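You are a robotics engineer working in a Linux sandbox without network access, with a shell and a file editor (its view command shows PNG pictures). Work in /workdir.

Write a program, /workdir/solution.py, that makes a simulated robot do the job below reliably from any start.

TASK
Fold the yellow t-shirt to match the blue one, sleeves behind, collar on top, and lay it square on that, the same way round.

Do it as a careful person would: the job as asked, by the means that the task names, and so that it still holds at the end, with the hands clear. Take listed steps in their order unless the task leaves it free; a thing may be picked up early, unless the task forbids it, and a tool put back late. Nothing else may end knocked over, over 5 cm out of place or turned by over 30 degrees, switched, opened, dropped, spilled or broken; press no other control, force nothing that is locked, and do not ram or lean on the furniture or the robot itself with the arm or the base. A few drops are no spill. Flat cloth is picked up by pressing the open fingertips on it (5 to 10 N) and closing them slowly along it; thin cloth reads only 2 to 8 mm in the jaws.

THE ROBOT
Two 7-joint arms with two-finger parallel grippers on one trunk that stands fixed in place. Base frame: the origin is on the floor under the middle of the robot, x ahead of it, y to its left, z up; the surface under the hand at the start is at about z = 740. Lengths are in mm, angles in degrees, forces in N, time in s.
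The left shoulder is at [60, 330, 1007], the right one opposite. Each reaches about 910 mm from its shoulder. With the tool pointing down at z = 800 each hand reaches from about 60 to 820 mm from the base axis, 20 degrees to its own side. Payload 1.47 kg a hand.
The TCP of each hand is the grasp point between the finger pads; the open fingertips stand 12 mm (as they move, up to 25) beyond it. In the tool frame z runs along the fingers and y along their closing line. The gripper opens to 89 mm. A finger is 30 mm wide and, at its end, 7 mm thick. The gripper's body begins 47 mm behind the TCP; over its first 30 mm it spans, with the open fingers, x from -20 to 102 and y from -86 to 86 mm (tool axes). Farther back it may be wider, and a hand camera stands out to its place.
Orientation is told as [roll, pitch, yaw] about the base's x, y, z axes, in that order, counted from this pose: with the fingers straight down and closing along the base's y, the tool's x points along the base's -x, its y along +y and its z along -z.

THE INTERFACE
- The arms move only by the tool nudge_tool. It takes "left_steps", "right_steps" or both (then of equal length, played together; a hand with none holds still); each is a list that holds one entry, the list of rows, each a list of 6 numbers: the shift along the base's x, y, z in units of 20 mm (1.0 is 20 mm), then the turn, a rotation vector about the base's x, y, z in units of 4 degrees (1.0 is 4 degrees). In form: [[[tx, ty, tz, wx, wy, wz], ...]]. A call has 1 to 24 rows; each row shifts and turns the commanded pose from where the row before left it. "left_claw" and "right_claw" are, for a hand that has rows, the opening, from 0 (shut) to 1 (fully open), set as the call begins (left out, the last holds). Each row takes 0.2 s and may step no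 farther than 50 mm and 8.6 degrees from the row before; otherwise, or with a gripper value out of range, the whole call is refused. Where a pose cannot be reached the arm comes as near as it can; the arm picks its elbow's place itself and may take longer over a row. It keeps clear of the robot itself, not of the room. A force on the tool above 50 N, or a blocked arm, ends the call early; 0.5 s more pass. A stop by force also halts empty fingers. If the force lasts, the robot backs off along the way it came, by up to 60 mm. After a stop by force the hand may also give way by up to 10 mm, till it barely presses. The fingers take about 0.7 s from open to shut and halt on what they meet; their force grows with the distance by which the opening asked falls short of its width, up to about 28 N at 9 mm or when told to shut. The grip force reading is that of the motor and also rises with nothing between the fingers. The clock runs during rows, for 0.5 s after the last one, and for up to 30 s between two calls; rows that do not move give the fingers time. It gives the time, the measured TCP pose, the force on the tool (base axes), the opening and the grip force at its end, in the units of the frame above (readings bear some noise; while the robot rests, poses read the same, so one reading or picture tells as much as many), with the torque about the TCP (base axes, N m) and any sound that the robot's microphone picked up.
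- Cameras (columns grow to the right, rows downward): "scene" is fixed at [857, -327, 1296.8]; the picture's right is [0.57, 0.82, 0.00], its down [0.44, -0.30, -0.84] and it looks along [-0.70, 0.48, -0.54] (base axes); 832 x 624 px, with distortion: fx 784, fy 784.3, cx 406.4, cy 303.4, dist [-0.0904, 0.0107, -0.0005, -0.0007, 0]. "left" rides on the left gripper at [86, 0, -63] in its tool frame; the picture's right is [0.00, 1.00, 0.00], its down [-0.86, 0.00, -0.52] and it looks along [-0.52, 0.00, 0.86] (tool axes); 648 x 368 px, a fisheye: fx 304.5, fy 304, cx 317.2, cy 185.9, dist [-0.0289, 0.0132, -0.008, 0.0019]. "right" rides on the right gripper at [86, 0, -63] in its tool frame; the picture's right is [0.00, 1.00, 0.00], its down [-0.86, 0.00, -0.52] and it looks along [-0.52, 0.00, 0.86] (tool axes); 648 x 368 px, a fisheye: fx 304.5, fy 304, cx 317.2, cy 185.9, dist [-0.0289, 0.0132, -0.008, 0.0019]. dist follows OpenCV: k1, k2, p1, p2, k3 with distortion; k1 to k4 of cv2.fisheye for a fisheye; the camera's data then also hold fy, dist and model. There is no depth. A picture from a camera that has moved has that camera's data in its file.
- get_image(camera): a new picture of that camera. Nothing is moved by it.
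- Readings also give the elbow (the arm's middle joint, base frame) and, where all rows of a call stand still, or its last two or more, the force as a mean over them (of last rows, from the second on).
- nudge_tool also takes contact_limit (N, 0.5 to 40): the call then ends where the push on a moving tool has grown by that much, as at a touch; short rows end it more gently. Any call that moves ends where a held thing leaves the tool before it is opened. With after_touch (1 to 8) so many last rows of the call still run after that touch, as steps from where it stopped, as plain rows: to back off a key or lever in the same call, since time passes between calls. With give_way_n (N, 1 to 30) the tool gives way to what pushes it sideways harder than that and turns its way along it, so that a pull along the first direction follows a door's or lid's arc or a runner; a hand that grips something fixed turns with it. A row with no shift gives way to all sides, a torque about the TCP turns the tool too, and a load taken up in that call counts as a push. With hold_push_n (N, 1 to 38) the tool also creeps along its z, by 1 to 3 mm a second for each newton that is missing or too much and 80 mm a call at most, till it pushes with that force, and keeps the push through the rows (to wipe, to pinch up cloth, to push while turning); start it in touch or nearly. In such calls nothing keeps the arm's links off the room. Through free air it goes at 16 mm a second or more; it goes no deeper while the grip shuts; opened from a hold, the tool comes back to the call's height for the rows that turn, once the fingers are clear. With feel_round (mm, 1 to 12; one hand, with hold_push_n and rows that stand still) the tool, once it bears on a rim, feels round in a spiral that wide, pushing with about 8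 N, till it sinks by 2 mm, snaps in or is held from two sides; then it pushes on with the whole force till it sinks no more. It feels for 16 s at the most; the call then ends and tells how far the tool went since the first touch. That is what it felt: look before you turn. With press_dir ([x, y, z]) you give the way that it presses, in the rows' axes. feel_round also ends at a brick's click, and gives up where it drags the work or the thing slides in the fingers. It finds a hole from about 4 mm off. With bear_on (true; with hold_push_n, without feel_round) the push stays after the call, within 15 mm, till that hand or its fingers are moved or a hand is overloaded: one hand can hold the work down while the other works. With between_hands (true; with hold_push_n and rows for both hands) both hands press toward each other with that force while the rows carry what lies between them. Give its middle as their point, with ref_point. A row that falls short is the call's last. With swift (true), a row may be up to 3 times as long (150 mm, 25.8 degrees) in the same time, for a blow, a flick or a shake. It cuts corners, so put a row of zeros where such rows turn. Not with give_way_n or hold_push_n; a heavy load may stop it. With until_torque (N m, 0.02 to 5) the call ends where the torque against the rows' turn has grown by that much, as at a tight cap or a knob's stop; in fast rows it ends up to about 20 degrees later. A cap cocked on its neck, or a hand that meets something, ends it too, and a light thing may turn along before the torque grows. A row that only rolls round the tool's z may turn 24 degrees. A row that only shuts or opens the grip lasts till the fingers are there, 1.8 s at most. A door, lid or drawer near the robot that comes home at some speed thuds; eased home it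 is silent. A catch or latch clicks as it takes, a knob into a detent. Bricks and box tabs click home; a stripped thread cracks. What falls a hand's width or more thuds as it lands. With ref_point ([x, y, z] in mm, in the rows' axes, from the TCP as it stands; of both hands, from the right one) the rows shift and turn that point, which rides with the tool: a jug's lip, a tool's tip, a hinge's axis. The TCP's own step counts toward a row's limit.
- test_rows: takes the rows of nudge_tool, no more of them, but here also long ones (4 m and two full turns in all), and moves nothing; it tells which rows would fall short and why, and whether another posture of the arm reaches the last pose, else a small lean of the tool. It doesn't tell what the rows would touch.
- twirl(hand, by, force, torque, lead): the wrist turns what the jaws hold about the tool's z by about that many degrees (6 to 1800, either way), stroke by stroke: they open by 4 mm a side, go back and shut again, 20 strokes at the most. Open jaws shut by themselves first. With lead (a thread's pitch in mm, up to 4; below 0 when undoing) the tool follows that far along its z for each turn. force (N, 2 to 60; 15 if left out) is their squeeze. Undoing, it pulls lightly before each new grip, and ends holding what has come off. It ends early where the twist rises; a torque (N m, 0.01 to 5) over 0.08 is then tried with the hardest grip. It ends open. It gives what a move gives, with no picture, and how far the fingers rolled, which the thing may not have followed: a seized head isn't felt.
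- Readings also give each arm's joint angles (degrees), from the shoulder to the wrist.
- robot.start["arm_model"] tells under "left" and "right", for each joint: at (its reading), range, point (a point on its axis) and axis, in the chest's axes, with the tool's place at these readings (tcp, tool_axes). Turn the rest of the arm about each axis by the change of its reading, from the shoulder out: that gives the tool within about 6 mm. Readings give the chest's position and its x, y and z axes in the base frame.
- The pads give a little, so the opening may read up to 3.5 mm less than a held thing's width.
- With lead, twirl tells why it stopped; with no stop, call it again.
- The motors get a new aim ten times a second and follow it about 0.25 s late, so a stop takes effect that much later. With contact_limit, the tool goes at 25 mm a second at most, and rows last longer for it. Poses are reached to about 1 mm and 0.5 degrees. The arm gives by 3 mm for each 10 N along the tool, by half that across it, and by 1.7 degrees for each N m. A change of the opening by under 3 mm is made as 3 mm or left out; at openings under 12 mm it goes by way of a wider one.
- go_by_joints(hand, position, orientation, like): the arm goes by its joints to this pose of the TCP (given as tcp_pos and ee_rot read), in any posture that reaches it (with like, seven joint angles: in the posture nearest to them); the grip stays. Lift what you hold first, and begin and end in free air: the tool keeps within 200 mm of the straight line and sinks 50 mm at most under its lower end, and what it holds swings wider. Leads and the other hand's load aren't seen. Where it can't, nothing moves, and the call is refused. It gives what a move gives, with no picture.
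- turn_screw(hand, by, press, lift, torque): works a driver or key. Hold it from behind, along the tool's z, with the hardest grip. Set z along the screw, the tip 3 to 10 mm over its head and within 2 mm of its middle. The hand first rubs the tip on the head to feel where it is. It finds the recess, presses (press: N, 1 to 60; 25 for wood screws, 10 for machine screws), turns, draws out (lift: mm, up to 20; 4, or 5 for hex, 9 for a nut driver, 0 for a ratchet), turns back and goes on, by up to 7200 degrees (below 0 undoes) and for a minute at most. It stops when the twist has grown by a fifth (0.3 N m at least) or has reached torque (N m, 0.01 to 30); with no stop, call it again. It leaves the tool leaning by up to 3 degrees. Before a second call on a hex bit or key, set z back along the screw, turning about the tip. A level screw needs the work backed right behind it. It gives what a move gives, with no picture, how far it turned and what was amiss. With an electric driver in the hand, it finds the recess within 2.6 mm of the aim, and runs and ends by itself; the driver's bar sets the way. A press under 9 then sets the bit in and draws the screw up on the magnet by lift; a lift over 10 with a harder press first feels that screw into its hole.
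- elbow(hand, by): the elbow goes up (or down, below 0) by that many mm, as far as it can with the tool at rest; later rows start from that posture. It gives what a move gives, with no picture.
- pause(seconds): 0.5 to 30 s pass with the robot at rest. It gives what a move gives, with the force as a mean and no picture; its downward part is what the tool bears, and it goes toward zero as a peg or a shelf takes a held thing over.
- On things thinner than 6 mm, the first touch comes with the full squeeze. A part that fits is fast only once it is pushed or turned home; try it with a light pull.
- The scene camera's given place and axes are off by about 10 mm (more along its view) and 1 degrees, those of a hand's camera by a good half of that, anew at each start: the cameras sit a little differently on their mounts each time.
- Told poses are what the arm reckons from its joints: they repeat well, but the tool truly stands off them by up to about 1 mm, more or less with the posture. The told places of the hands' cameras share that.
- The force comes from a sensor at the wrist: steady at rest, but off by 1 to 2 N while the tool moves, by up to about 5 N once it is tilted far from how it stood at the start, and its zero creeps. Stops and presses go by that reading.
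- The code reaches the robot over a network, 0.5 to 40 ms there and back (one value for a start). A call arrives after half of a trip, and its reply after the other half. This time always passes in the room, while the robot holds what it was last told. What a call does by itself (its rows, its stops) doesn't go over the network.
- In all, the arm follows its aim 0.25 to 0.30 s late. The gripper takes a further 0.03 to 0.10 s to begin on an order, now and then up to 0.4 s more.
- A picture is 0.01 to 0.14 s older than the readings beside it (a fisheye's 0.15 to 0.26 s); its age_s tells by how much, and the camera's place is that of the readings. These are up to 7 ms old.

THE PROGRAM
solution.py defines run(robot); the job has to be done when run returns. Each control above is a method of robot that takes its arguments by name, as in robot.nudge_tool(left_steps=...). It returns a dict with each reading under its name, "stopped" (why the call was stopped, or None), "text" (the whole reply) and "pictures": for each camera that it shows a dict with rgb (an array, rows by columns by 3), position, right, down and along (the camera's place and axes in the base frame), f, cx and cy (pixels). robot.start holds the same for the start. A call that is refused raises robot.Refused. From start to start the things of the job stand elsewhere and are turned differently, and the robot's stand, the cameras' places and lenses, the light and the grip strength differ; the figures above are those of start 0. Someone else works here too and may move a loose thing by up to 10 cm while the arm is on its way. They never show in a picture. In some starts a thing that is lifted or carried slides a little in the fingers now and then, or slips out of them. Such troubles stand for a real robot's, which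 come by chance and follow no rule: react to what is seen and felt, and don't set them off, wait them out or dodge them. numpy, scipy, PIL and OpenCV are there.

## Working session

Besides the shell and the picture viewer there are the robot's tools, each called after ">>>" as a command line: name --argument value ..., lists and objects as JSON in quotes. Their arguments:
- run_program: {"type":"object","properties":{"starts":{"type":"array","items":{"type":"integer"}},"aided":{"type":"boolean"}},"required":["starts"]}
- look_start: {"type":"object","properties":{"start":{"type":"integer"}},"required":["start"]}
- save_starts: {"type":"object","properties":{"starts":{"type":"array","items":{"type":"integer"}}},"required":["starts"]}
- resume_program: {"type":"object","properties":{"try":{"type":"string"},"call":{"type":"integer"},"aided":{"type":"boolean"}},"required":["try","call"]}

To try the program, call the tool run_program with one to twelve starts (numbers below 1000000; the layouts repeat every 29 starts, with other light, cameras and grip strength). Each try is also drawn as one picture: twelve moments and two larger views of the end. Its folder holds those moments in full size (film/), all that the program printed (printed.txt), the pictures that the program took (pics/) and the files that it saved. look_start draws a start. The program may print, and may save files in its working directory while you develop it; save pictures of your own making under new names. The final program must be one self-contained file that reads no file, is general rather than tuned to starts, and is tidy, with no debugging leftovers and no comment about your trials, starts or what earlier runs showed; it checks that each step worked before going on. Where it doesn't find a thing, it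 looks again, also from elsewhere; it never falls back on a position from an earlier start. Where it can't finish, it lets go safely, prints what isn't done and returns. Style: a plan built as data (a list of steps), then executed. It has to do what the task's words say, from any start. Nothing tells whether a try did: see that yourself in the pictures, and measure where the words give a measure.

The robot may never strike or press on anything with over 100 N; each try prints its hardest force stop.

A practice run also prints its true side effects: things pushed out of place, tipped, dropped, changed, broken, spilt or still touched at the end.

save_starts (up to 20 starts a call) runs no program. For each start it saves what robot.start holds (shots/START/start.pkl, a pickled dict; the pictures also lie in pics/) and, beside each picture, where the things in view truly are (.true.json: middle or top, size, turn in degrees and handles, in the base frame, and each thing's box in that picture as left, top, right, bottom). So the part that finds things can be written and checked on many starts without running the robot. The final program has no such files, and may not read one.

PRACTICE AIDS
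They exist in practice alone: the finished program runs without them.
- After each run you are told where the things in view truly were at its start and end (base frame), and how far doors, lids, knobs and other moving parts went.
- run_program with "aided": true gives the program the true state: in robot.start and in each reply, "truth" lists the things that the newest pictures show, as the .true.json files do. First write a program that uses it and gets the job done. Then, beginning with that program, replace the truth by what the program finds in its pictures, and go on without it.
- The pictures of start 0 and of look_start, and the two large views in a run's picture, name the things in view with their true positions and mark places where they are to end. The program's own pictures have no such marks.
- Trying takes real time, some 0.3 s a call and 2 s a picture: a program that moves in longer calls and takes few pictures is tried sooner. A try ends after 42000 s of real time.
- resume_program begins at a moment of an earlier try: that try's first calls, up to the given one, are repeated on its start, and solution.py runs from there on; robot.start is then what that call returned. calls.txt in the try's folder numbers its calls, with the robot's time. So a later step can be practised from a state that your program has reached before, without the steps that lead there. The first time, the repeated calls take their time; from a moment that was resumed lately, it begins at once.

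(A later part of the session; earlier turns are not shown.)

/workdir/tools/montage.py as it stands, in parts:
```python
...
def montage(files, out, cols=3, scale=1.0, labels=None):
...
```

View /workdir/view/r.jpg

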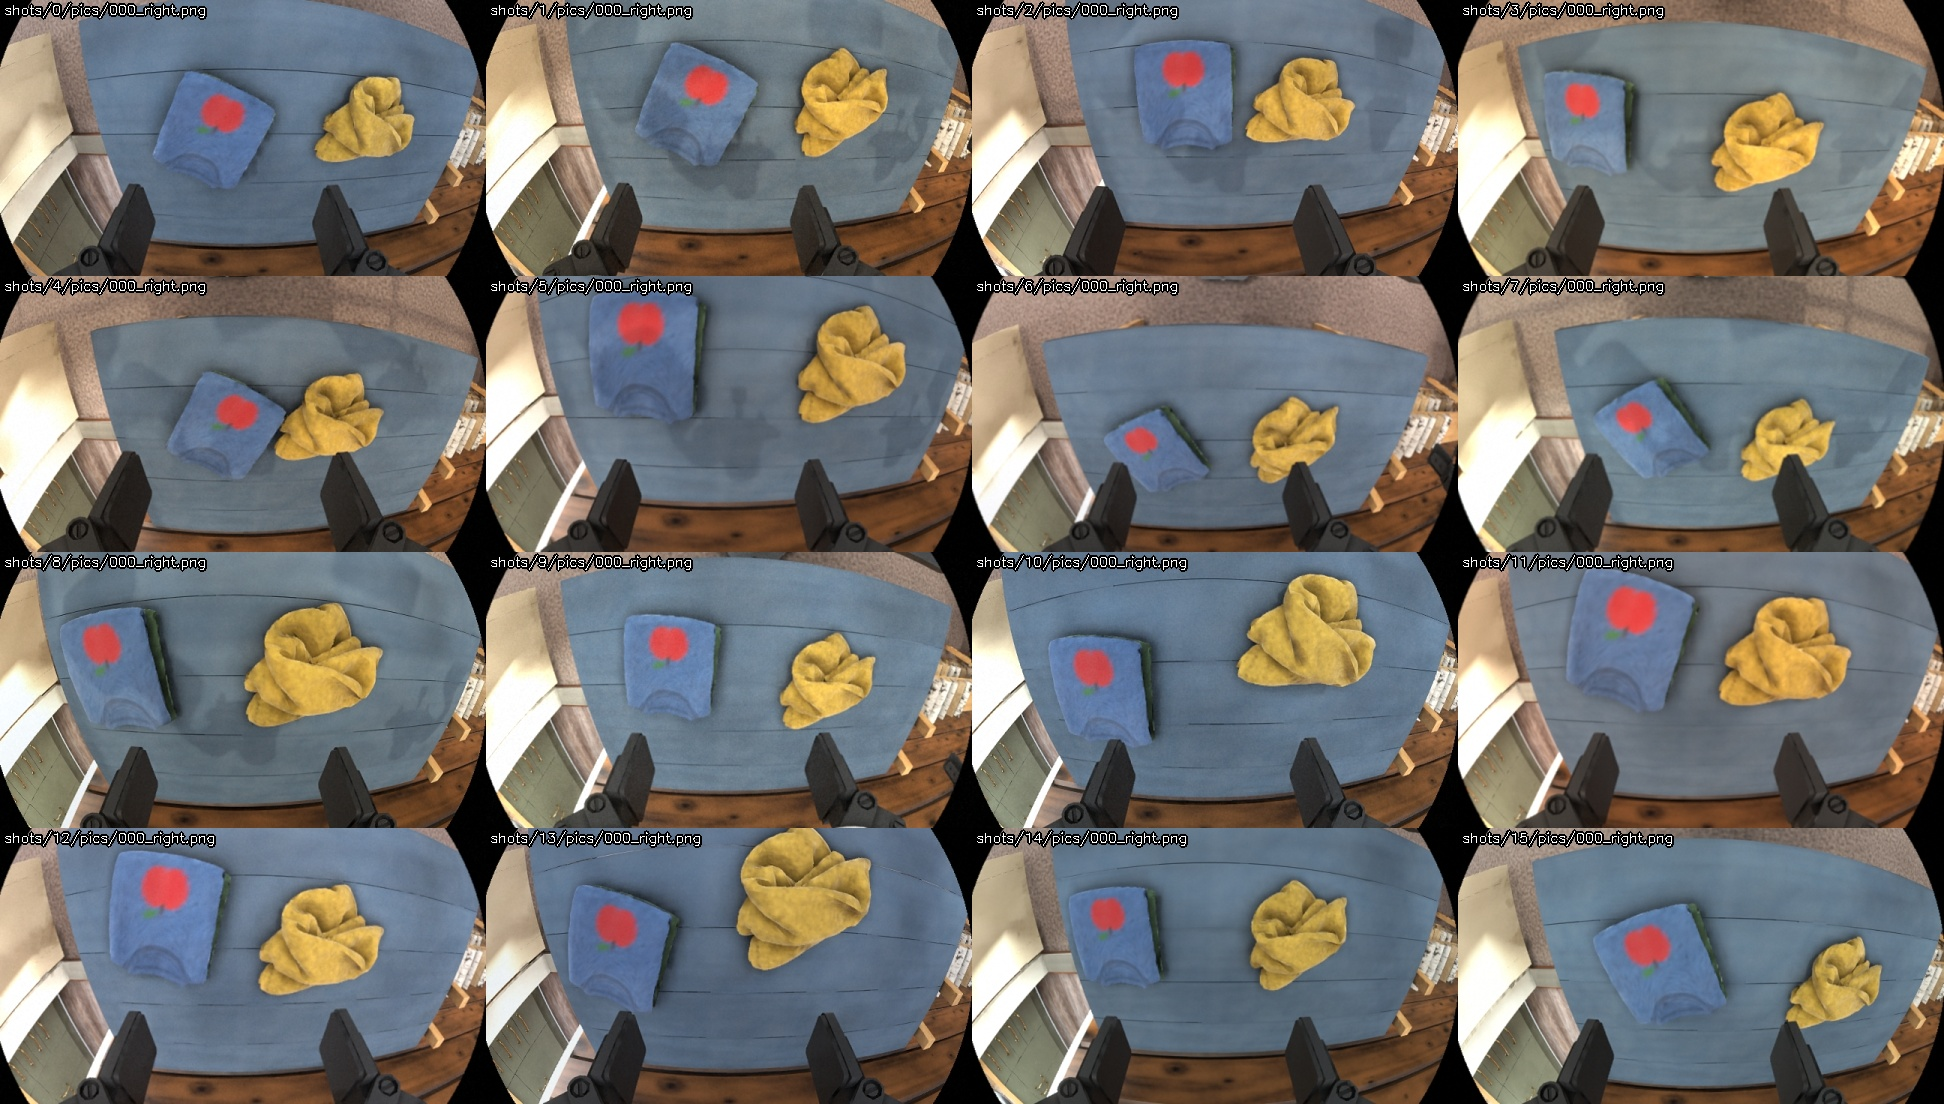

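View /workdir/view/r2.jpg

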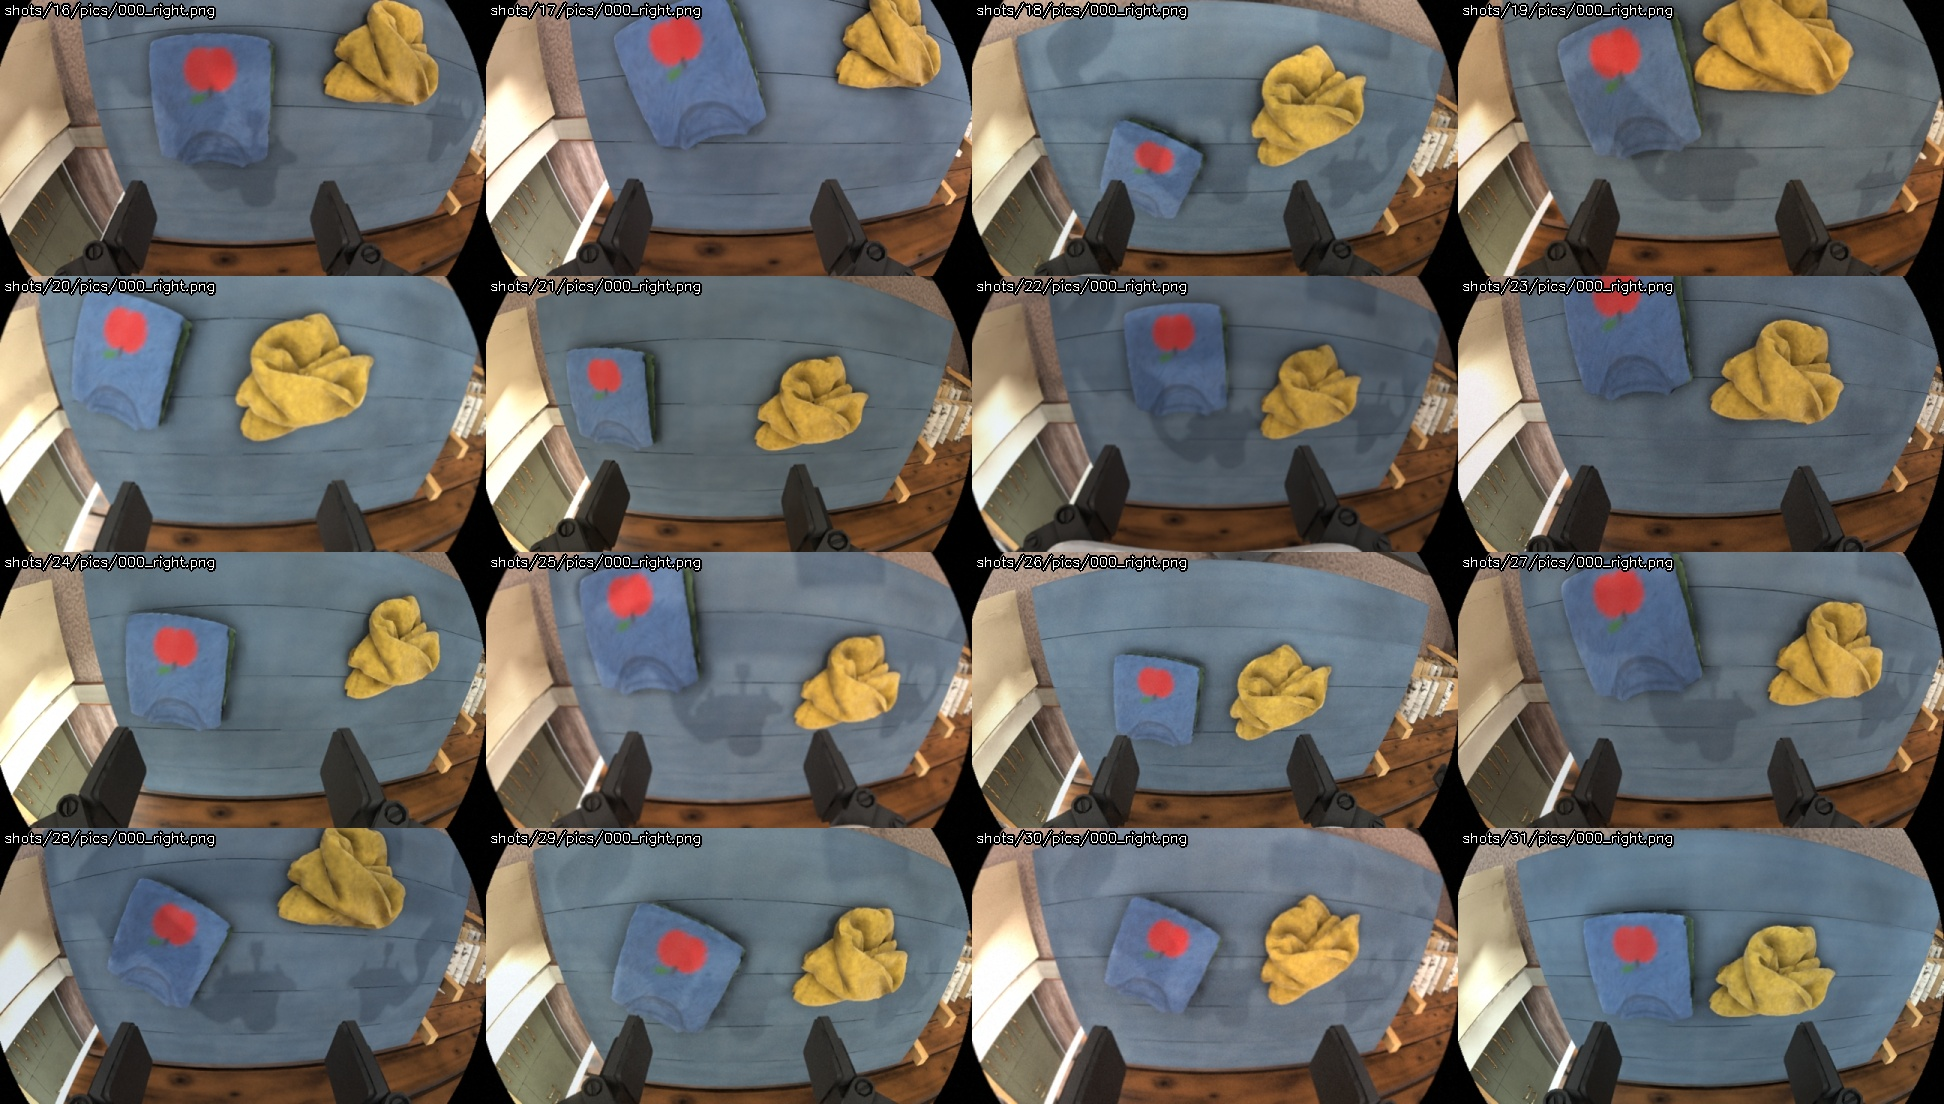

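View /workdir/view/s.jpg

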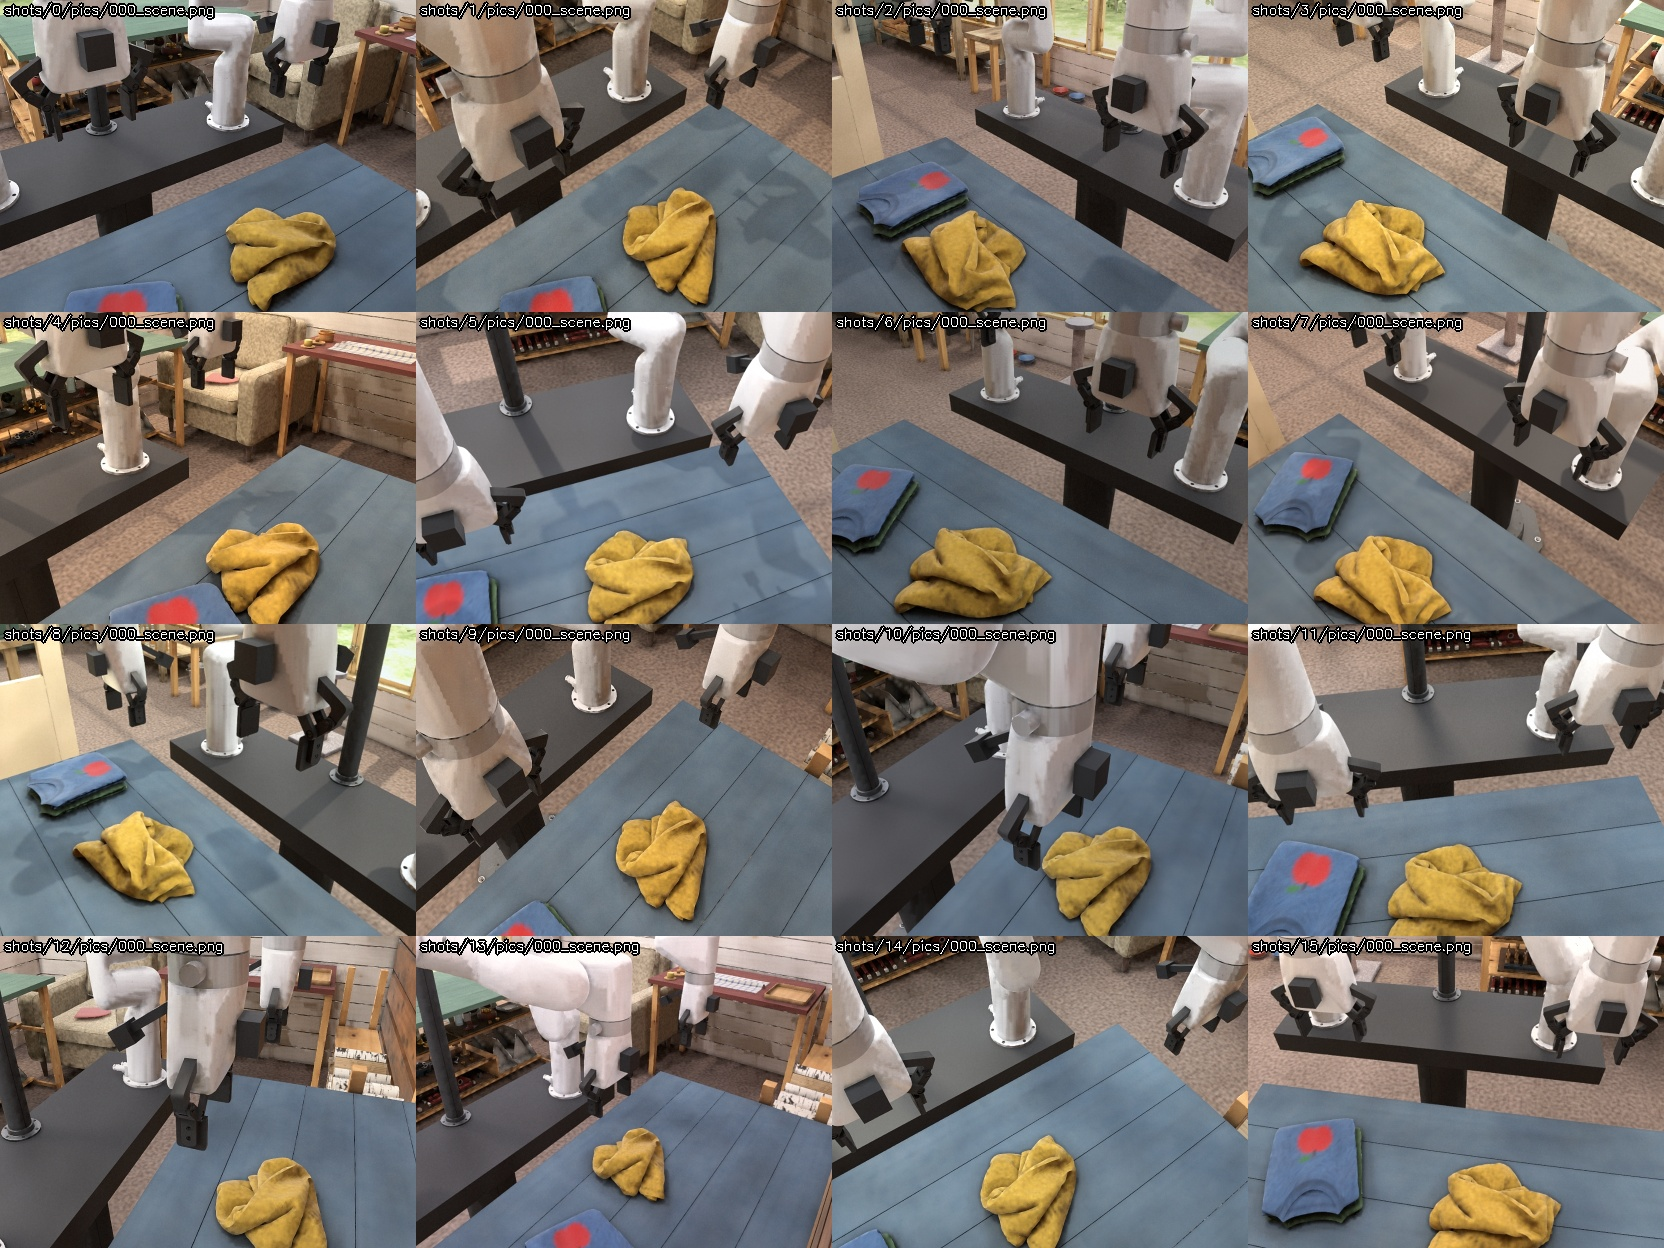

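```bash
cd /workdir; cat > tools/cam.py <<'E'
import numpy as np, cv2, json, pickle
def project(cam, P):
    P=np.asarray(P,float)
    d=P-np.asarray(cam['position'])
    x=d@np.asarray(cam['right']); y=d@np.asarray(cam['down']); z=d@np.asarray(cam['along'])
    k=cam['dist']
    if cam['model']=='fisheye':
        r=np.hypot(x,y)+1e-9; t=np.arctan2(r,z); t2=t*t
        s=t*(1+t2*(k[0]+t2*(k[1]+t2*(k[2]+t2*k[3]))))/r
        u,v=x*s,y*s; ok=t<1.25
    else:
        zz=np.maximum(z,1e-6); a,b=x/zz,y/zz; r2=a*a+b*b
        s=1+r2*(k[0]+r2*(k[1]+r2*k[4]))
        u=a*s+2*k[2]*a*b+k[3]*(r2+2*a*a); v=b*s+k[2]*(r2+2*b*b)+2*k[3]*a*b; ok=(z>1)&(r2<1)
    return np.stack([cam['f']*u+cam['cx'],cam['fy']*v+cam['cy']],-1),ok
def ortho(cam,z=740,xr=(100,1100),yr=(-800,800),res=2.0,rgb=None):
    xs=np.arange(xr[1],xr[0],-res); ys=np.arange(yr[1],yr[0],-res)
    X,Y=np.meshgrid(xs,ys,indexing='ij')
    uv,ok=project(cam,np.stack([X,Y,np.full_like(X,z)],-1))
    uv[~ok]=-10
    rgb=cam['rgb'] if rgb is None else rgb
    return cv2.remap(rgb,uv[...,0].astype('f4'),uv[...,1].astype('f4'),cv2.INTER_LINEAR)
def load(png):
    c=json.load(open(png[:-4]+'.json')); c['rgb']=cv2.imread(png)[...,::-1].copy(); return c
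def grid(im,xr=(100,1100),yr=(-800,800),res=2.0,step=100):
    im=im.copy()
    for x in range(int(np.ceil(xr[0]/step))*step,xr[1],step):
        r=int((xr[1]-x)/res); cv2.line(im,(0,r),(8,r),(255,255,255),1); cv2.putText(im,str(x),(10,r+4),0,0.35,(255,255,255),1)
        for y in range(int(np.ceil(yr[0]/step))*step,yr[1],step):
            cv2.circle(im,(int((yr[1]-y)/res),r),1,(255,255,255),-1)
    for y in range(int(np.ceil(yr[0]/step))*step,yr[1],step):
        c=int((yr[1]-y)/res); cv2.putText(im,str(y),(c-12,im.shape[0]-4),0,0.35,(255,255,255),1)
    return im
E
python3 - <<'E'
import sys; sys.path.insert(0,'tools')
from cam import *; from montage import montage
ims=[];L=[]
for i in (0,3,4,6,17,24):
    s=pickle.load(open(f'shots/{i}/start.pkl','rb'))
    l=ortho(s['pictures']['left'],xr=(0,1200),yr=(-900,900),res=3); r=ortho(s['pictures']['right'],xr=(0,1200),yr=(-900,900),res=3)
    ims+= [grid(l[...,::-1].copy(),(0,1200),(-900,900),3),grid(r[...,::-1].copy(),(0,1200),(-900,900),3)]; L+=[f'{i}L',f'{i}R']
montage(ims,'view/o.jpg',3,1,L)
E
```

```text
(no output)
```

View /workdir/view/o.jpg

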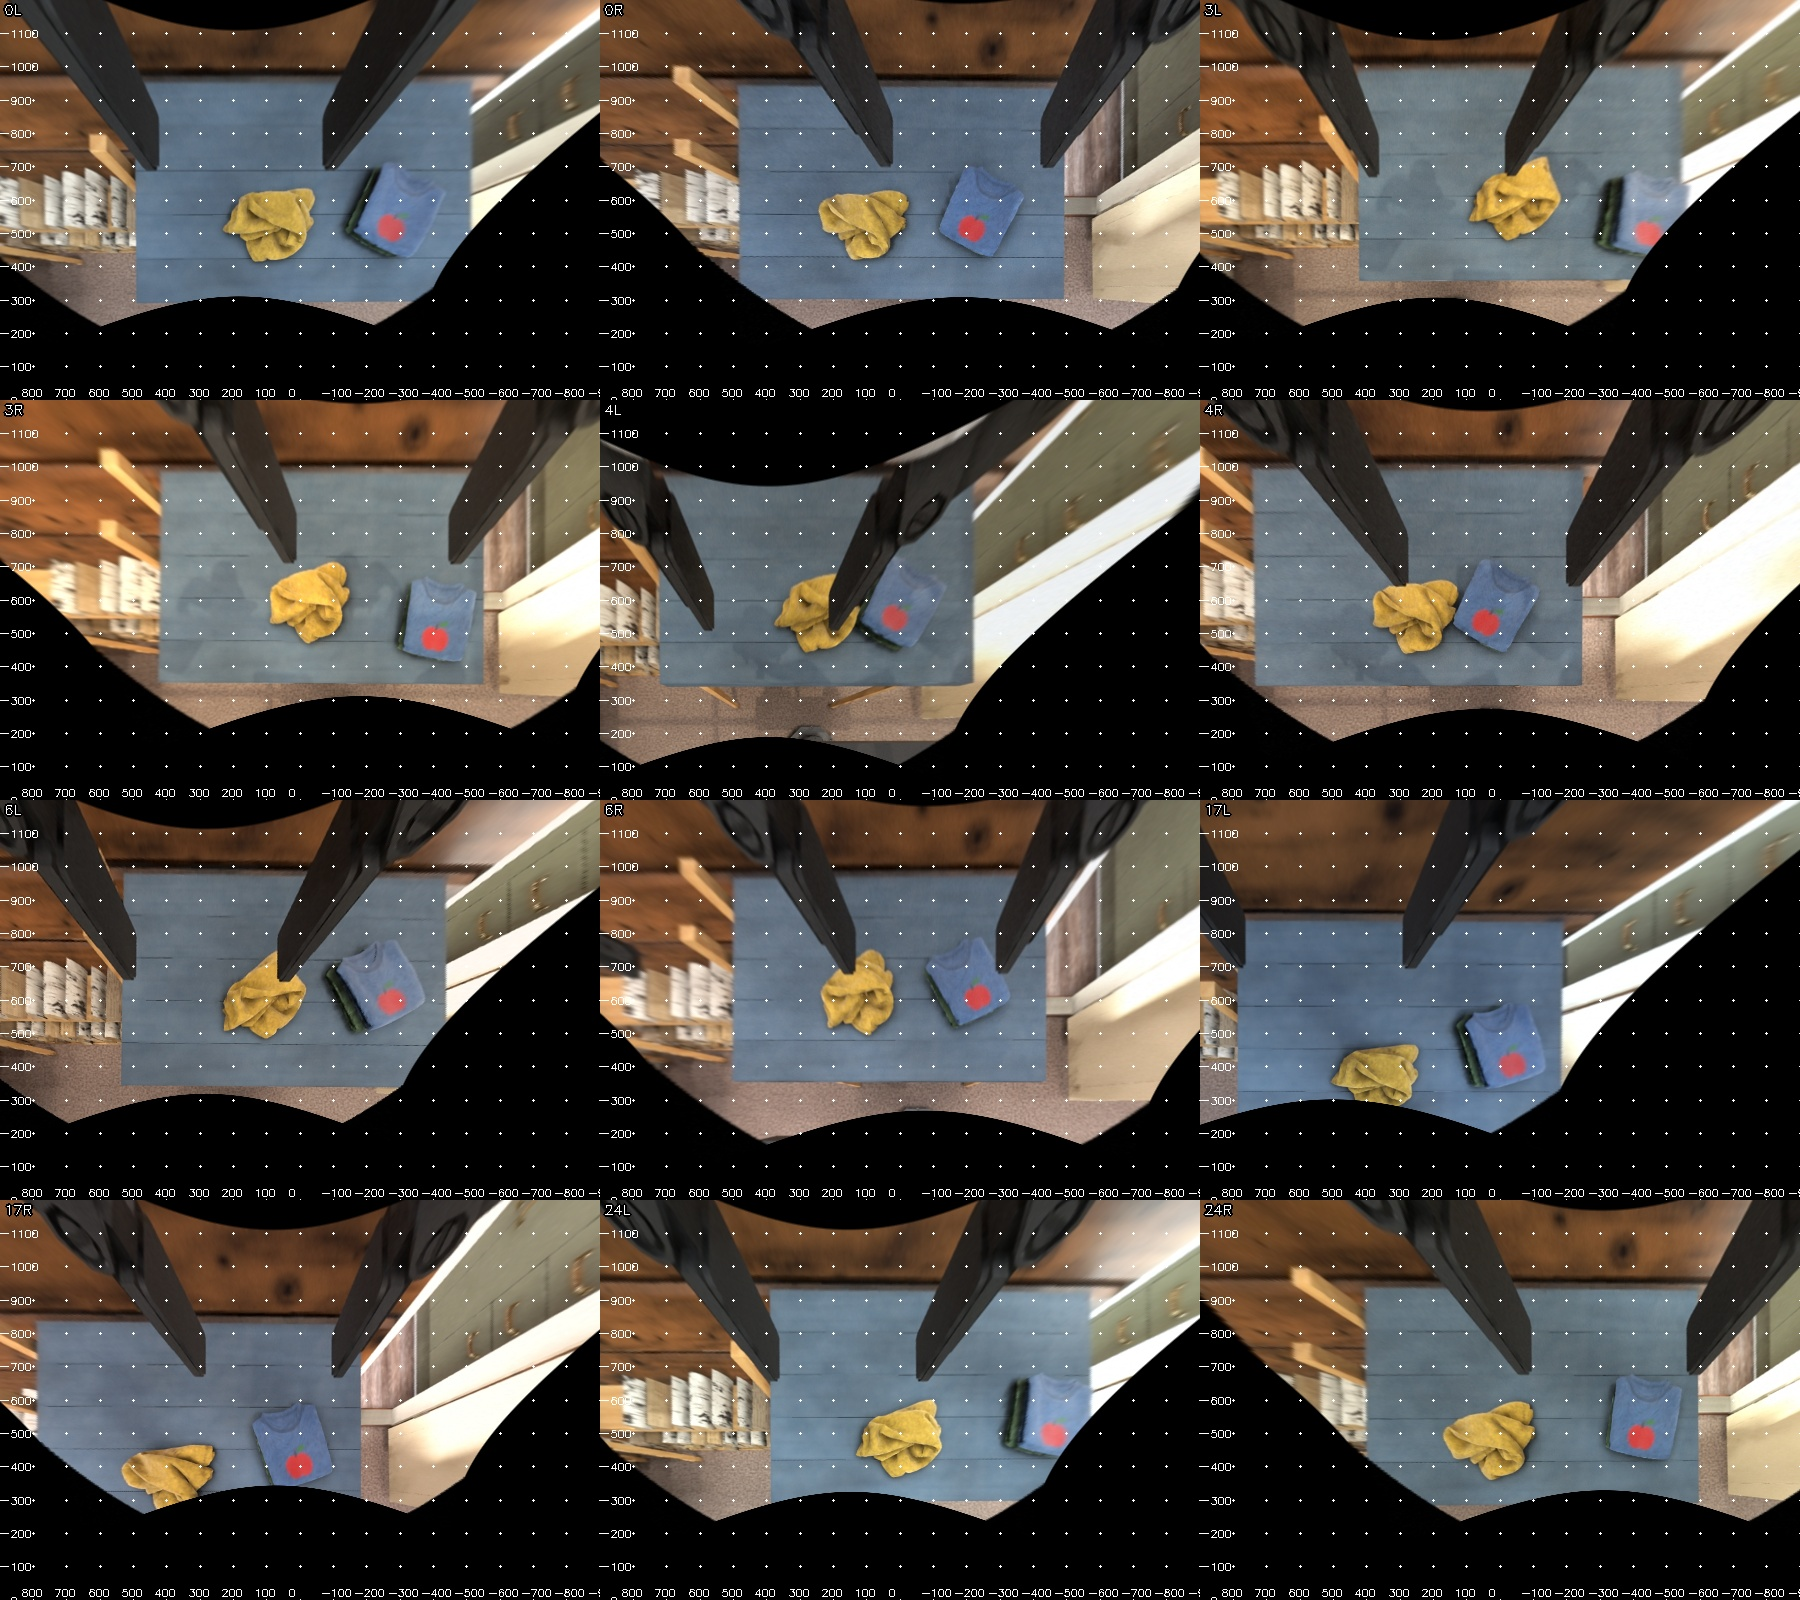

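```bash
cd /workdir; cat > lib0.py <<'E'
import numpy as np, cv2, time, json
from scipy.spatial.transform import Rotation as Rot
R0=np.diag([-1.,1,-1])
def ori(roll=0,pitch=0,yaw=0):
    return Rot.from_euler('xyz',[roll,pitch,yaw],degrees=True).as_matrix()@R0
def frame(z,y):
    z=np.array(z,float); z/=np.linalg.norm(z); y=np.array(y,float); y-=z*(y@z); y/=np.linalg.norm(y)
    return np.stack([np.cross(y,z),y,z],1)
class Bot:
    def __init__(s,robot):
        s.r=robot; s.last=robot.start; s.t0=time.time()
    def pos(s,h): return np.array(s.last[h+'_tcp_pos'],float)
    def rot(s,h): return ori(*s.last[h+'_ee_rot'])
    def log(s,tag):
        l=s.last
        print(f"[{time.time()-s.t0:6.1f} sim {l['clock']:6.1f}] {tag} stop={l['stopped']}",*[f"| {h[0]} {l[h+'_tcp_pos']} {l[h+'_ee_rot']} F{l[h+'_ft_force']} w{l[h+'_grip_width']} g{l[h+'_grip_force']}" for h in('left','right')],flush=True)
    def truth(s):
        for t in s.last.get('truth',[]):
            if 'yellow' in t['name']: print('    ',{k:v for k,v in t.items() if k!='box'}); return t
    def call(s,tag='',**kw):
        s.last=s.r.nudge_tool(**kw); s.log(tag); return s.last
    def go(s,left=None,right=None,step=40,turn=7,n=None,tag='go',tail=0,**kw):
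        T={h:t for h,t in(('left',left),('right',right)) if t is not None}
        D={}
        for h,(p,R) in T.items():
            dp=np.zeros(3) if p is None else np.array(p,float)-s.pos(h)
            dr=np.zeros(3) if R is None else Rot.from_matrix(R@s.rot(h).T).as_rotvec(degrees=True)
            D[h]=(dp,dr)
        if n is None: n=int(max(1,*[np.ceil(max(np.linalg.norm(a)/step,np.linalg.norm(b)/turn)) for a,b in D.values()]))
        rows={h:[list(np.r_[a/n/20,b/n/4])]*n+[[0]*6]*tail for h,(a,b) in D.items()}
        for i in range(0,n+tail,24):
            s.call(tag,**{h+'_steps':[r[i:i+24]] for h,r in rows.items()},**kw)
            if s.last['stopped']: break
        return s.last
    def claw(s,h,v,n=4,**kw):
        return s.call('claw',**{h+'_steps':[[[0]*6]*n],h+'_claw':v},**kw)
    def pic(s,c):
        r=s.r.get_image(camera=c); s.img=r
        if 'truth' in r: s.last['truth']=r['truth']
        return r['pictures'][c]
E
cat > solution.py <<'E'
import sys,os; sys.path.insert(0,'/workdir')
from lib0 import *
def run(robot):
    print(os.getcwd(), os.listdir('.'))
    b=Bot(robot); t=b.truth()
    b.go(left=([450,250,1250],ori(0,20,0)),right=([450,-100,1250],ori(0,20,0)))
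    print(b.last.keys(), b.last['text'], b.last['pictures'].keys())
    b.pic('left'); b.pic('right'); print(b.img.keys(), b.img['text']); b.log('pics')
    c=t['centre']
    b.go(left=([c[0],c[1],860],ori()),right=([450,-300,1100],ori()),left_claw=0.6)
    b.go(left=([c[0],c[1],740],ori()),step=10,contact_limit=6)
    b.pic('left')
    b.claw('left',0,6)
    b.go(left=([c[0],c[1],1000],ori()))
    b.pic('scene');b.truth()
    b.go(left=([500,150,1350],ori()),right=([450,-300,1100],frame([0,1,-0.3],[-1,0,0])))
    b.pic('scene');b.truth(); b.pic('right'); b.pic('left')
E
```

```text
(no output)
```

>>> run_program --starts '[0]' --aided true

```text
start 0: the program ran to its end; ended at 18 s after 13 calls; force stops 0; side effects: child tee is still touched; picture: runs/004_start0/film.png
truly, at the start (base frame, mm): yellow t-shirt middle [525.0, 89.0, 766.0], its own corners (two of the hem, then the upper outer ends) [[541.0, 79.0, 741.0], [518.0, 142.0, 741.0], [503.0, 181.0, 745.0], [577.0, 5.0, 741.0]], the middle of its top edge [545.0, 202.0, 741.0], 24% lying open; folded blue t-shirt middle [552.0, -238.0, 771.0], turned -116.0 degrees; folded green t-shirt middle [561.0, -234.0, 750.0], turned -119.0 degrees
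truly, at the end (base frame, mm): yellow t-shirt middle [518.0, 126.0, 1129.0], its own corners (two of the hem, then the upper outer ends) [[523.0, 92.0, 975.0], [539.0, 128.0, 973.0], [492.0, 153.0, 1079.0], [582.0, 89.0, 1096.0]], the middle of its top edge [539.0, 206.0, 1105.0], 14% lying open; folded blue t-shirt middle [552.0, -238.0, 771.0], turned -116.0 degrees; folded green t-shirt middle [561.0, -234.0, 750.0], turned -119.0 degrees
_grip_force: 0.0
right_joint angles: [34.8, 35.3, -42.1, 21.2, 38.0, 144.0, -156.4]
right_elbow: [244.9, -243.9, 1223.0]
right hand out of reach, approached as far as the arm can: row 6 (row 6: the arm is stretched; short by 24.0 mm and 2.0 degrees)
left joints allow a turn about the tool's z of: [0.0, -360.0]
right joints allow a turn about the tool's z of: [330.0, -20.0]
chest position: [0.3, -0.0, 1007.0]
chest axes: [[1.0, -0.0001, -0.0001], [0.0001, 1.0, 0.0], [0.0001, 0.0, 1.0]] dict_keys([])
dict_keys(['stopped', 'text', 'taken', 'truth', 'pictures']) taken
[   4.9 sim    2.2] pics stop=None | l [450.5, 250.3, 1249.6] [0.2, 19.9, -0.2] F[0.3, -0.1, -0.6] w88.8 g0.0 | r [446.9, -109.3, 1228.6] [0.0, 17.7, -0.2] F[-0.1, 0.1, -0.3] w88.8 g0.0
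[   9.0 sim    5.8] go stop=None | l [524.8, 88.7, 860.8] [-0.2, 0.1, 0.1] F[0.0, 0.4, -0.3] w52.8 g0.0 | r [449.8, -300.1, 1099.9] [0.1, 0.0, 0.1] F[0.0, -0.2, 0.1] w88.8 g0.0
[ 100.3 sim   10.1] go stop=stopped in row 10 (left hand): the force on the tool changed by as much as was asked; the commanded pose now lies on the row's line, as far along as the tool got | l [525.9, 88.1, 782.2] [-0.2, 0.0, 0.1] F[-0.1, 0.2, 3.0] w53.2 g0.2 | r [450.3, -299.3, 1100.3] [0.1, 0.0, 0.1] F[-0.3, -0.1, 0.0] w88.8 g0.0
[ 216.9 sim   13.0] claw stop=None | l [526.0, 87.4, 782.6] [-0.1, -0.1, 0.1] F[-0.3, 0.1, 4.9] w6.8 g18.6 | r [450.4, -299.4, 1100.3] [0.1, 0.0, 0.1] F[-0.3, 0.0, -0.2] w88.8 g0.2
[ 289.3 sim   14.9] go stop=None | l [523.9, 90.2, 997.9] [-0.1, 0.0, 0.1] F[0.1, 0.3, -0.6] w6.8 g18.3 | r [450.5, -299.3, 1100.2] [0.1, 0.0, 0.1] F[-0.2, 0.0, -0.2] w88.8 g0.1
     {'name': 'yellow t-shirt', 'centre': [536.0, 85.0, 889.0], 'corners': [[456.0, 46.0, 767.0], [599.0, 20.0, 865.0], [581.0, 173.0, 873.0], [508.0, 156.0, 848.0]], 'top_z': 999.0, 'own_corners': [[552.0, 50.0, 742.0], [553.0, 97.0, 742.0], [511.0, 115.0, 838.0], [603.0, 50.0, 856.0]], 'lies_open': 0.14, 'neck': [557.0, 167.0, 865.0]}
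[ 394.0 sim   18.4] go stop=None | l [507.6, 130.3, 1239.5] [0.1, 0.3, 0.0] F[0.1, 0.1, -0.8] w6.8 g18.0 | r [449.9, -299.8, 1100.9] [21.0, -45.8, 42.6] F[0.2, -0.1, -0.2] w88.8 g0.0
     {'name': 'yellow t-shirt', 'centre': [518.0, 126.0, 1129.0], 'corners': [[435.0, 87.0, 1009.0], [579.0, 59.0, 1105.0], [562.0, 212.0, 1113.0], [498.0, 200.0, 1080.0]], 'top_z': 1240.0, 'own_corners': [[523.0, 92.0, 975.0], [539.0, 128.0, 973.0], [492.0, 154.0, 1079.0], [582.0, 89.0, 1096.0]], 'lies_open': 0.14, 'neck': [538.0, 207.0, 1105.0]}
```

```bash
cd /workdir; ls -R runs/004_start0; cat runs/004_start0/calls.txt; head -40 runs/004_start0/printed.txt | cut -c1-400
```

```text
runs/004_start0:
calls.txt
film
film.png
pics
printed.txt
solution.py

runs/004_start0/film:
00_0s.png
01_0s.png
02_6s.png
03_6s.png
04_13s.png
05_13s.png
06_15s.png
07_15s.png
08_18s.png
09_18s.png
10_18s.png
11_18s.png

runs/004_start0/pics:
000_left.json
000_left.png
000_right.json
000_right.png
000_scene.json
000_scene.png
002_left.json
002_left.png
003_right.json
003_right.png
007_left.json
007_left.png
011_scene.json
011_scene.png
013_scene.json
013_scene.png
014_right.json
014_right.png
015_left.json
015_left.png
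1 2.2 s nudge_tool
2 2.2 s get_image
3 2.3 s get_image
4 5.8 s nudge_tool
5 10.1 s nudge_tool
6 10.1 s get_image
7 13.0 s nudge_tool
8 14.9 s nudge_tool
9 14.9 s get_image
10 18.4 s nudge_tool
11 18.4 s get_image
12 18.5 s get_image
13 18.5 s get_image
/workdir/runs/004_start0 ['.link', 'solution.py', 'printed.txt', 'pics']
     {'name': 'yellow t-shirt', 'centre': [525.0, 89.0, 766.0], 'corners': [[422.0, 144.0, 745.0], [449.0, 23.0, 771.0], [606.0, -18.0, 747.0], [578.0, 191.0, 748.0]], 'top_z': 813.0, 'own_corners': [[541.0, 79.0, 741.0], [518.0, 142.0, 741.0], [503.0, 181.0, 745.0], [577.0, 5.0, 741.0]], 'lies_open': 0.24, 'neck': [545.0, 202.0, 741.0]}
[   2.5 sim    2.2] go stop=None | l [450.5, 250.3, 1249.6] [0.2, 19.9, -0.2] F[0.3, -0.1, -0.6] w88.8 g0.0 | r [446.9, -109.3, 1228.6] [0.0, 17.7, -0.2] F[-0.1, 0.1, -0.3] w88.8 g0.0
dict_keys(['stopped', 'text', 'clock', 'left_tcp_pos', 'left_ee_rot', 'left_ft_force', 'left_moment', 'left_grip_width', 'left_grip_force', 'left_joint angles', 'left_elbow', 'right_tcp_pos', 'right_ee_rot', 'right_ft_force', 'right_moment', 'right_grip_width', 'right_grip_force', 'right_joint angles', 'right_elbow', 'right hand out of reach, approached as far as the arm can', "left joints allow a
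left_tcp_pos: [450.5, 250.3, 1249.6]
left_ee_rot: [0.2, 19.9, -0.2]
left_ft_force: [0.3, -0.1, -0.6]
left_moment: [0.01, 0.05, -0.02]
left_grip_width: 88.8
left_grip_force: 0.0
left_joint angles: [20.2, 25.4, -25.3, 31.5, 15.0, 144.4, -174.2]
left_elbow: [226.1, 292.9, 1251.1]
right_tcp_pos: [446.9, -109.3, 1228.6]
right_ee_rot: [0.0, 17.7, -0.2]
right_ft_force: [-0.1, 0.1, -0.3]
right_moment: [-0.02, 0.0, 0.01]
right_grip_width: 88.8
right_grip_force: 0.0
right_joint angles: [34.8, 35.3, -42.1, 21.2, 38.0, 144.0, -156.4]
right_elbow: [244.9, -243.9, 1223.0]
right hand out of reach, approached as far as the arm can: row 6 (row 6: the arm is stretched; short by 24.0 mm and 2.0 degrees)
left joints allow a turn about the tool's z of: [0.0, -360.0]
right joints allow a turn about the tool's z of: [330.0, -20.0]
chest position: [0.3, -0.0, 1007.0]
chest axes: [[1.0, -0.0001, -0.0001], [0.0001, 1.0, 0.0], [0.0001, 0.0, 1.0]] dict_keys([])
dict_keys(['stopped', 'text', 'taken', 'truth', 'pictures']) taken
[   4.9 sim    2.2] pics stop=None | l [450.5, 250.3, 1249.6] [0.2, 19.9, -0.2] F[0.3, -0.1, -0.6] w88.8 g0.0 | r [446.9, -109.3, 1228.6] [0.0, 17.7, -0.2] F[-0.1, 0.1, -0.3] w88.8 g0.0
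[   9.0 sim    5.8] go stop=None | l [524.8, 88.7, 860.8] [-0.2, 0.1, 0.1] F[0.0, 0.4, -0.3] w52.8 g0.0 | r [449.8, -300.1, 1099.9] [0.1, 0.0, 0.1] F[0.0, -0.2, 0.1] w88.8 g0.0
[ 100.3 sim   10.1] go stop=stopped in row 10 (left hand): the force on the tool changed by as much as was asked; the commanded pose now lies on the row's line, as far along as the tool got | l [525.9, 88.1, 782.2] [-0.2, 0.0, 0.1] F[-0.1, 0.2, 3.0] w53.2 g0.2 | r [450.3, -299.3, 1100.3] [0.1, 0.0, 0.1] F[-0.3, -0.1, 0.0] w88.8 g0.0
[ 216.9 sim   13.0] claw stop=None | l [526.0, 87.4, 782.6] [-0.1, -0.1, 0.1] F[-0.3, 0.1, 4.9] w6.8 g18.6 | r [450.4, -299.4, 1100.3] [0.1, 0.0, 0.1] F[-0.3, 0.0, -0.2] w88.8 g0.2
[ 289.3 sim   14.9] go stop=None | l [523.9, 90.2, 997.9] [-0.1, 0.0, 0.1] F[0.1, 0.3, -0.6] w6.8 g18.3 | r [450.5, -299.3, 1100.2] [0.1, 0.0, 0.1] F[-0.2, 0.0, -0.2] w88.8 g0.1
     {'name': 'yellow t-shirt', 'centre': [536.0, 85.0, 889.0], 'corners': [[456.0, 46.0, 767.0], [599.0, 20.0, 865.0], [581.0, 173.0, 873.0], [508.0, 156.0, 848.0]], 'top_z': 999.0, 'own_corners': [[552.0, 50.0, 742.0], [553.0, 97.0, 742.0], [511.0, 115.0, 838.0], [603.0, 50.0, 856.0]], 'lies_open': 0.14, 'neck': [557.0, 167.0, 865.0]}
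[ 394.0 sim   18.4] go stop=None | l [507.6, 130.3, 1239.5] [0.1, 0.3, 0.0] F[0.1, 0.1, -0.8] w6.8 g18.0 | r [449.9, -299.8, 1100.9] [21.0, -45.8, 42.6] F[0.2, -0.1, -0.2] w88.8 g0.0
     {'name': 'yellow t-shirt', 'centre': [518.0, 126.0, 1129.0], 'corners': [[435.0, 87.0, 1009.0], [579.0, 59.0, 1105.0], [562.0, 212.0, 1113.0], [498.0, 200.0, 1080.0]], 'top_z': 1240.0, 'own_corners': [[523.0, 92.0, 975.0], [539.0, 128.0, 973.0], [492.0, 154.0, 1079.0], [582.0, 89.0, 1096.0]], 'lies_open': 0.14, 'neck': [538.0, 207.0, 1105.0]}
```

View /workdir/runs/004_start0/film.png

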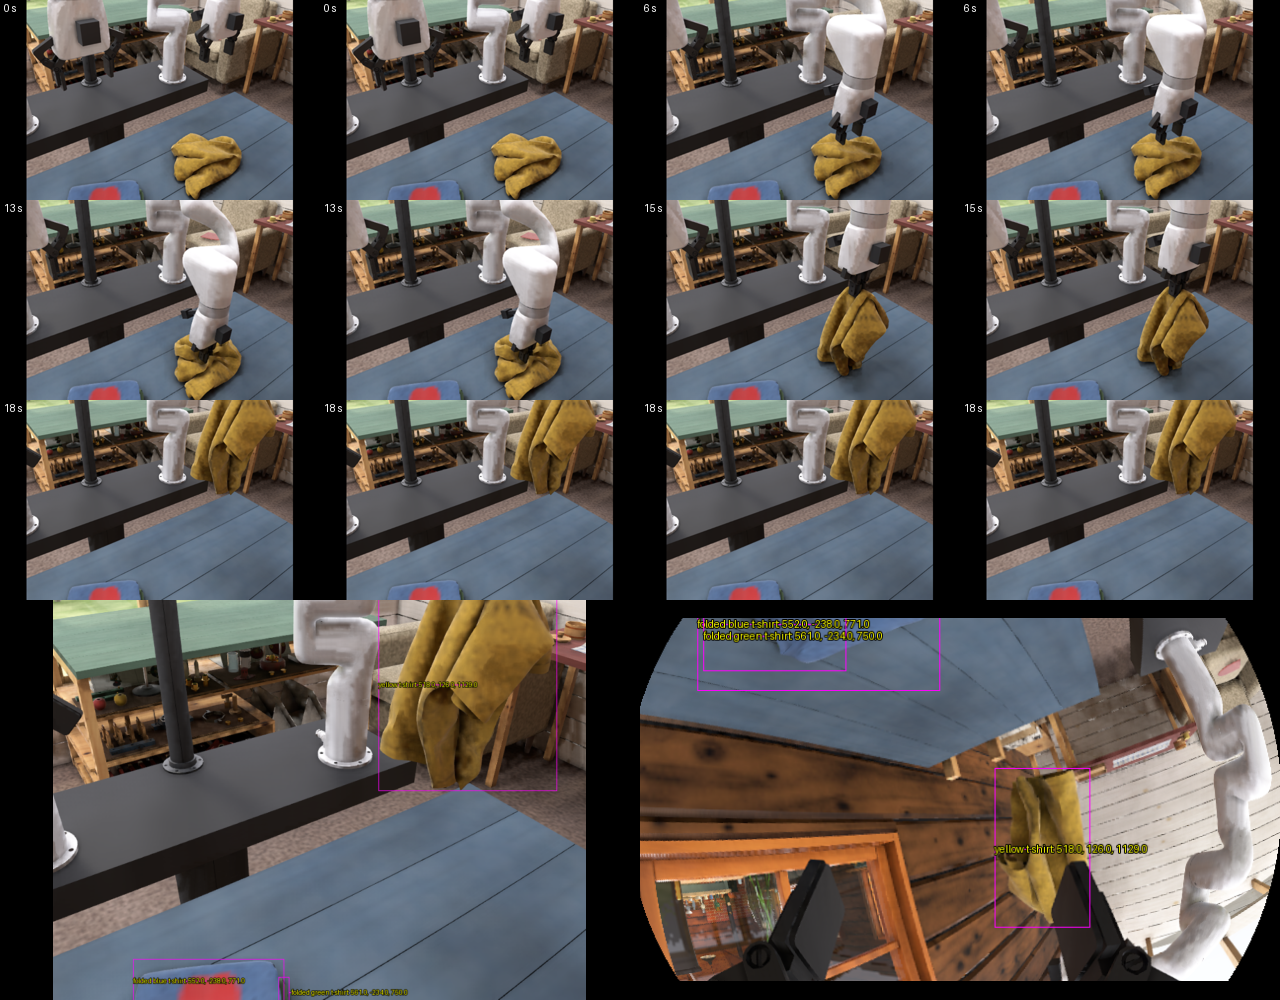

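```bash
cd /workdir; cat > solution.py <<'E'
import sys,os; sys.path.insert(0,'/workdir')
from lib0 import *
def run(robot):
    print('wall',time.strftime('%H:%M:%S'))
    b=Bot(robot); t=b.truth(); c=t['centre']
    st=int(os.getcwd().split('start')[-1])
    p=np.array([c[0]-30,c[1]+270,800.])
    op=[1,0.8,0.6,0.45,0.3,0.15,0,0.45,0.45,0.45,0.45,0.45][st%12]
    pitch=[0,0,0,0,0,0,0,-15,-30,-45,0,0][st%12]
    R=ori(0,pitch,0) if st%12<7 or st%12>9 else ori(0,-pitch*-1,180)@np.eye(3)
    if 7<=st%12<=9:
        R=ori(0,-pitch,0)
    b.go(left=(p+[0,0,150],R),left_claw=op)
    b.go(left=(p,R))
    b.go(left=(p+[0,0,-60],R),step=10,contact_limit=5)
    b.last=robot.pause(seconds=0.5); b.log('pause')
    b.call('push',left_steps=[[[0]*6]*3],hold_push_n=7,press_dir=[0,0,-1]); print(b.last['text'])
    b.call('shut',left_steps=[[[0]*6]*(1 if st%12==10 else 4)],left_claw=0,hold_push_n=7,press_dir=[0,0,-1]); print(b.last['text'])
    b.call('up',left_steps=[[[0,0,1,0,0,0]]*2])
    b.call('open',left_steps=[[[0,0,0,0,0,0]]*1],left_claw=0.5)
    b.call('shut',left_steps=[[[0,0,0.001,0,0,0]]*1],left_claw=0.)
    b.call('still',left_steps=[[[0,0,0.0,0,0,0]]*1])
    print('wall',time.strftime('%H:%M:%S'))
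E
(for i in $(seq 1 30); do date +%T; top -b -n1 | sed -n 8,11p; sleep 5; done > /tmp/top.log 2>&1 &)
```

```text
(no output)
```

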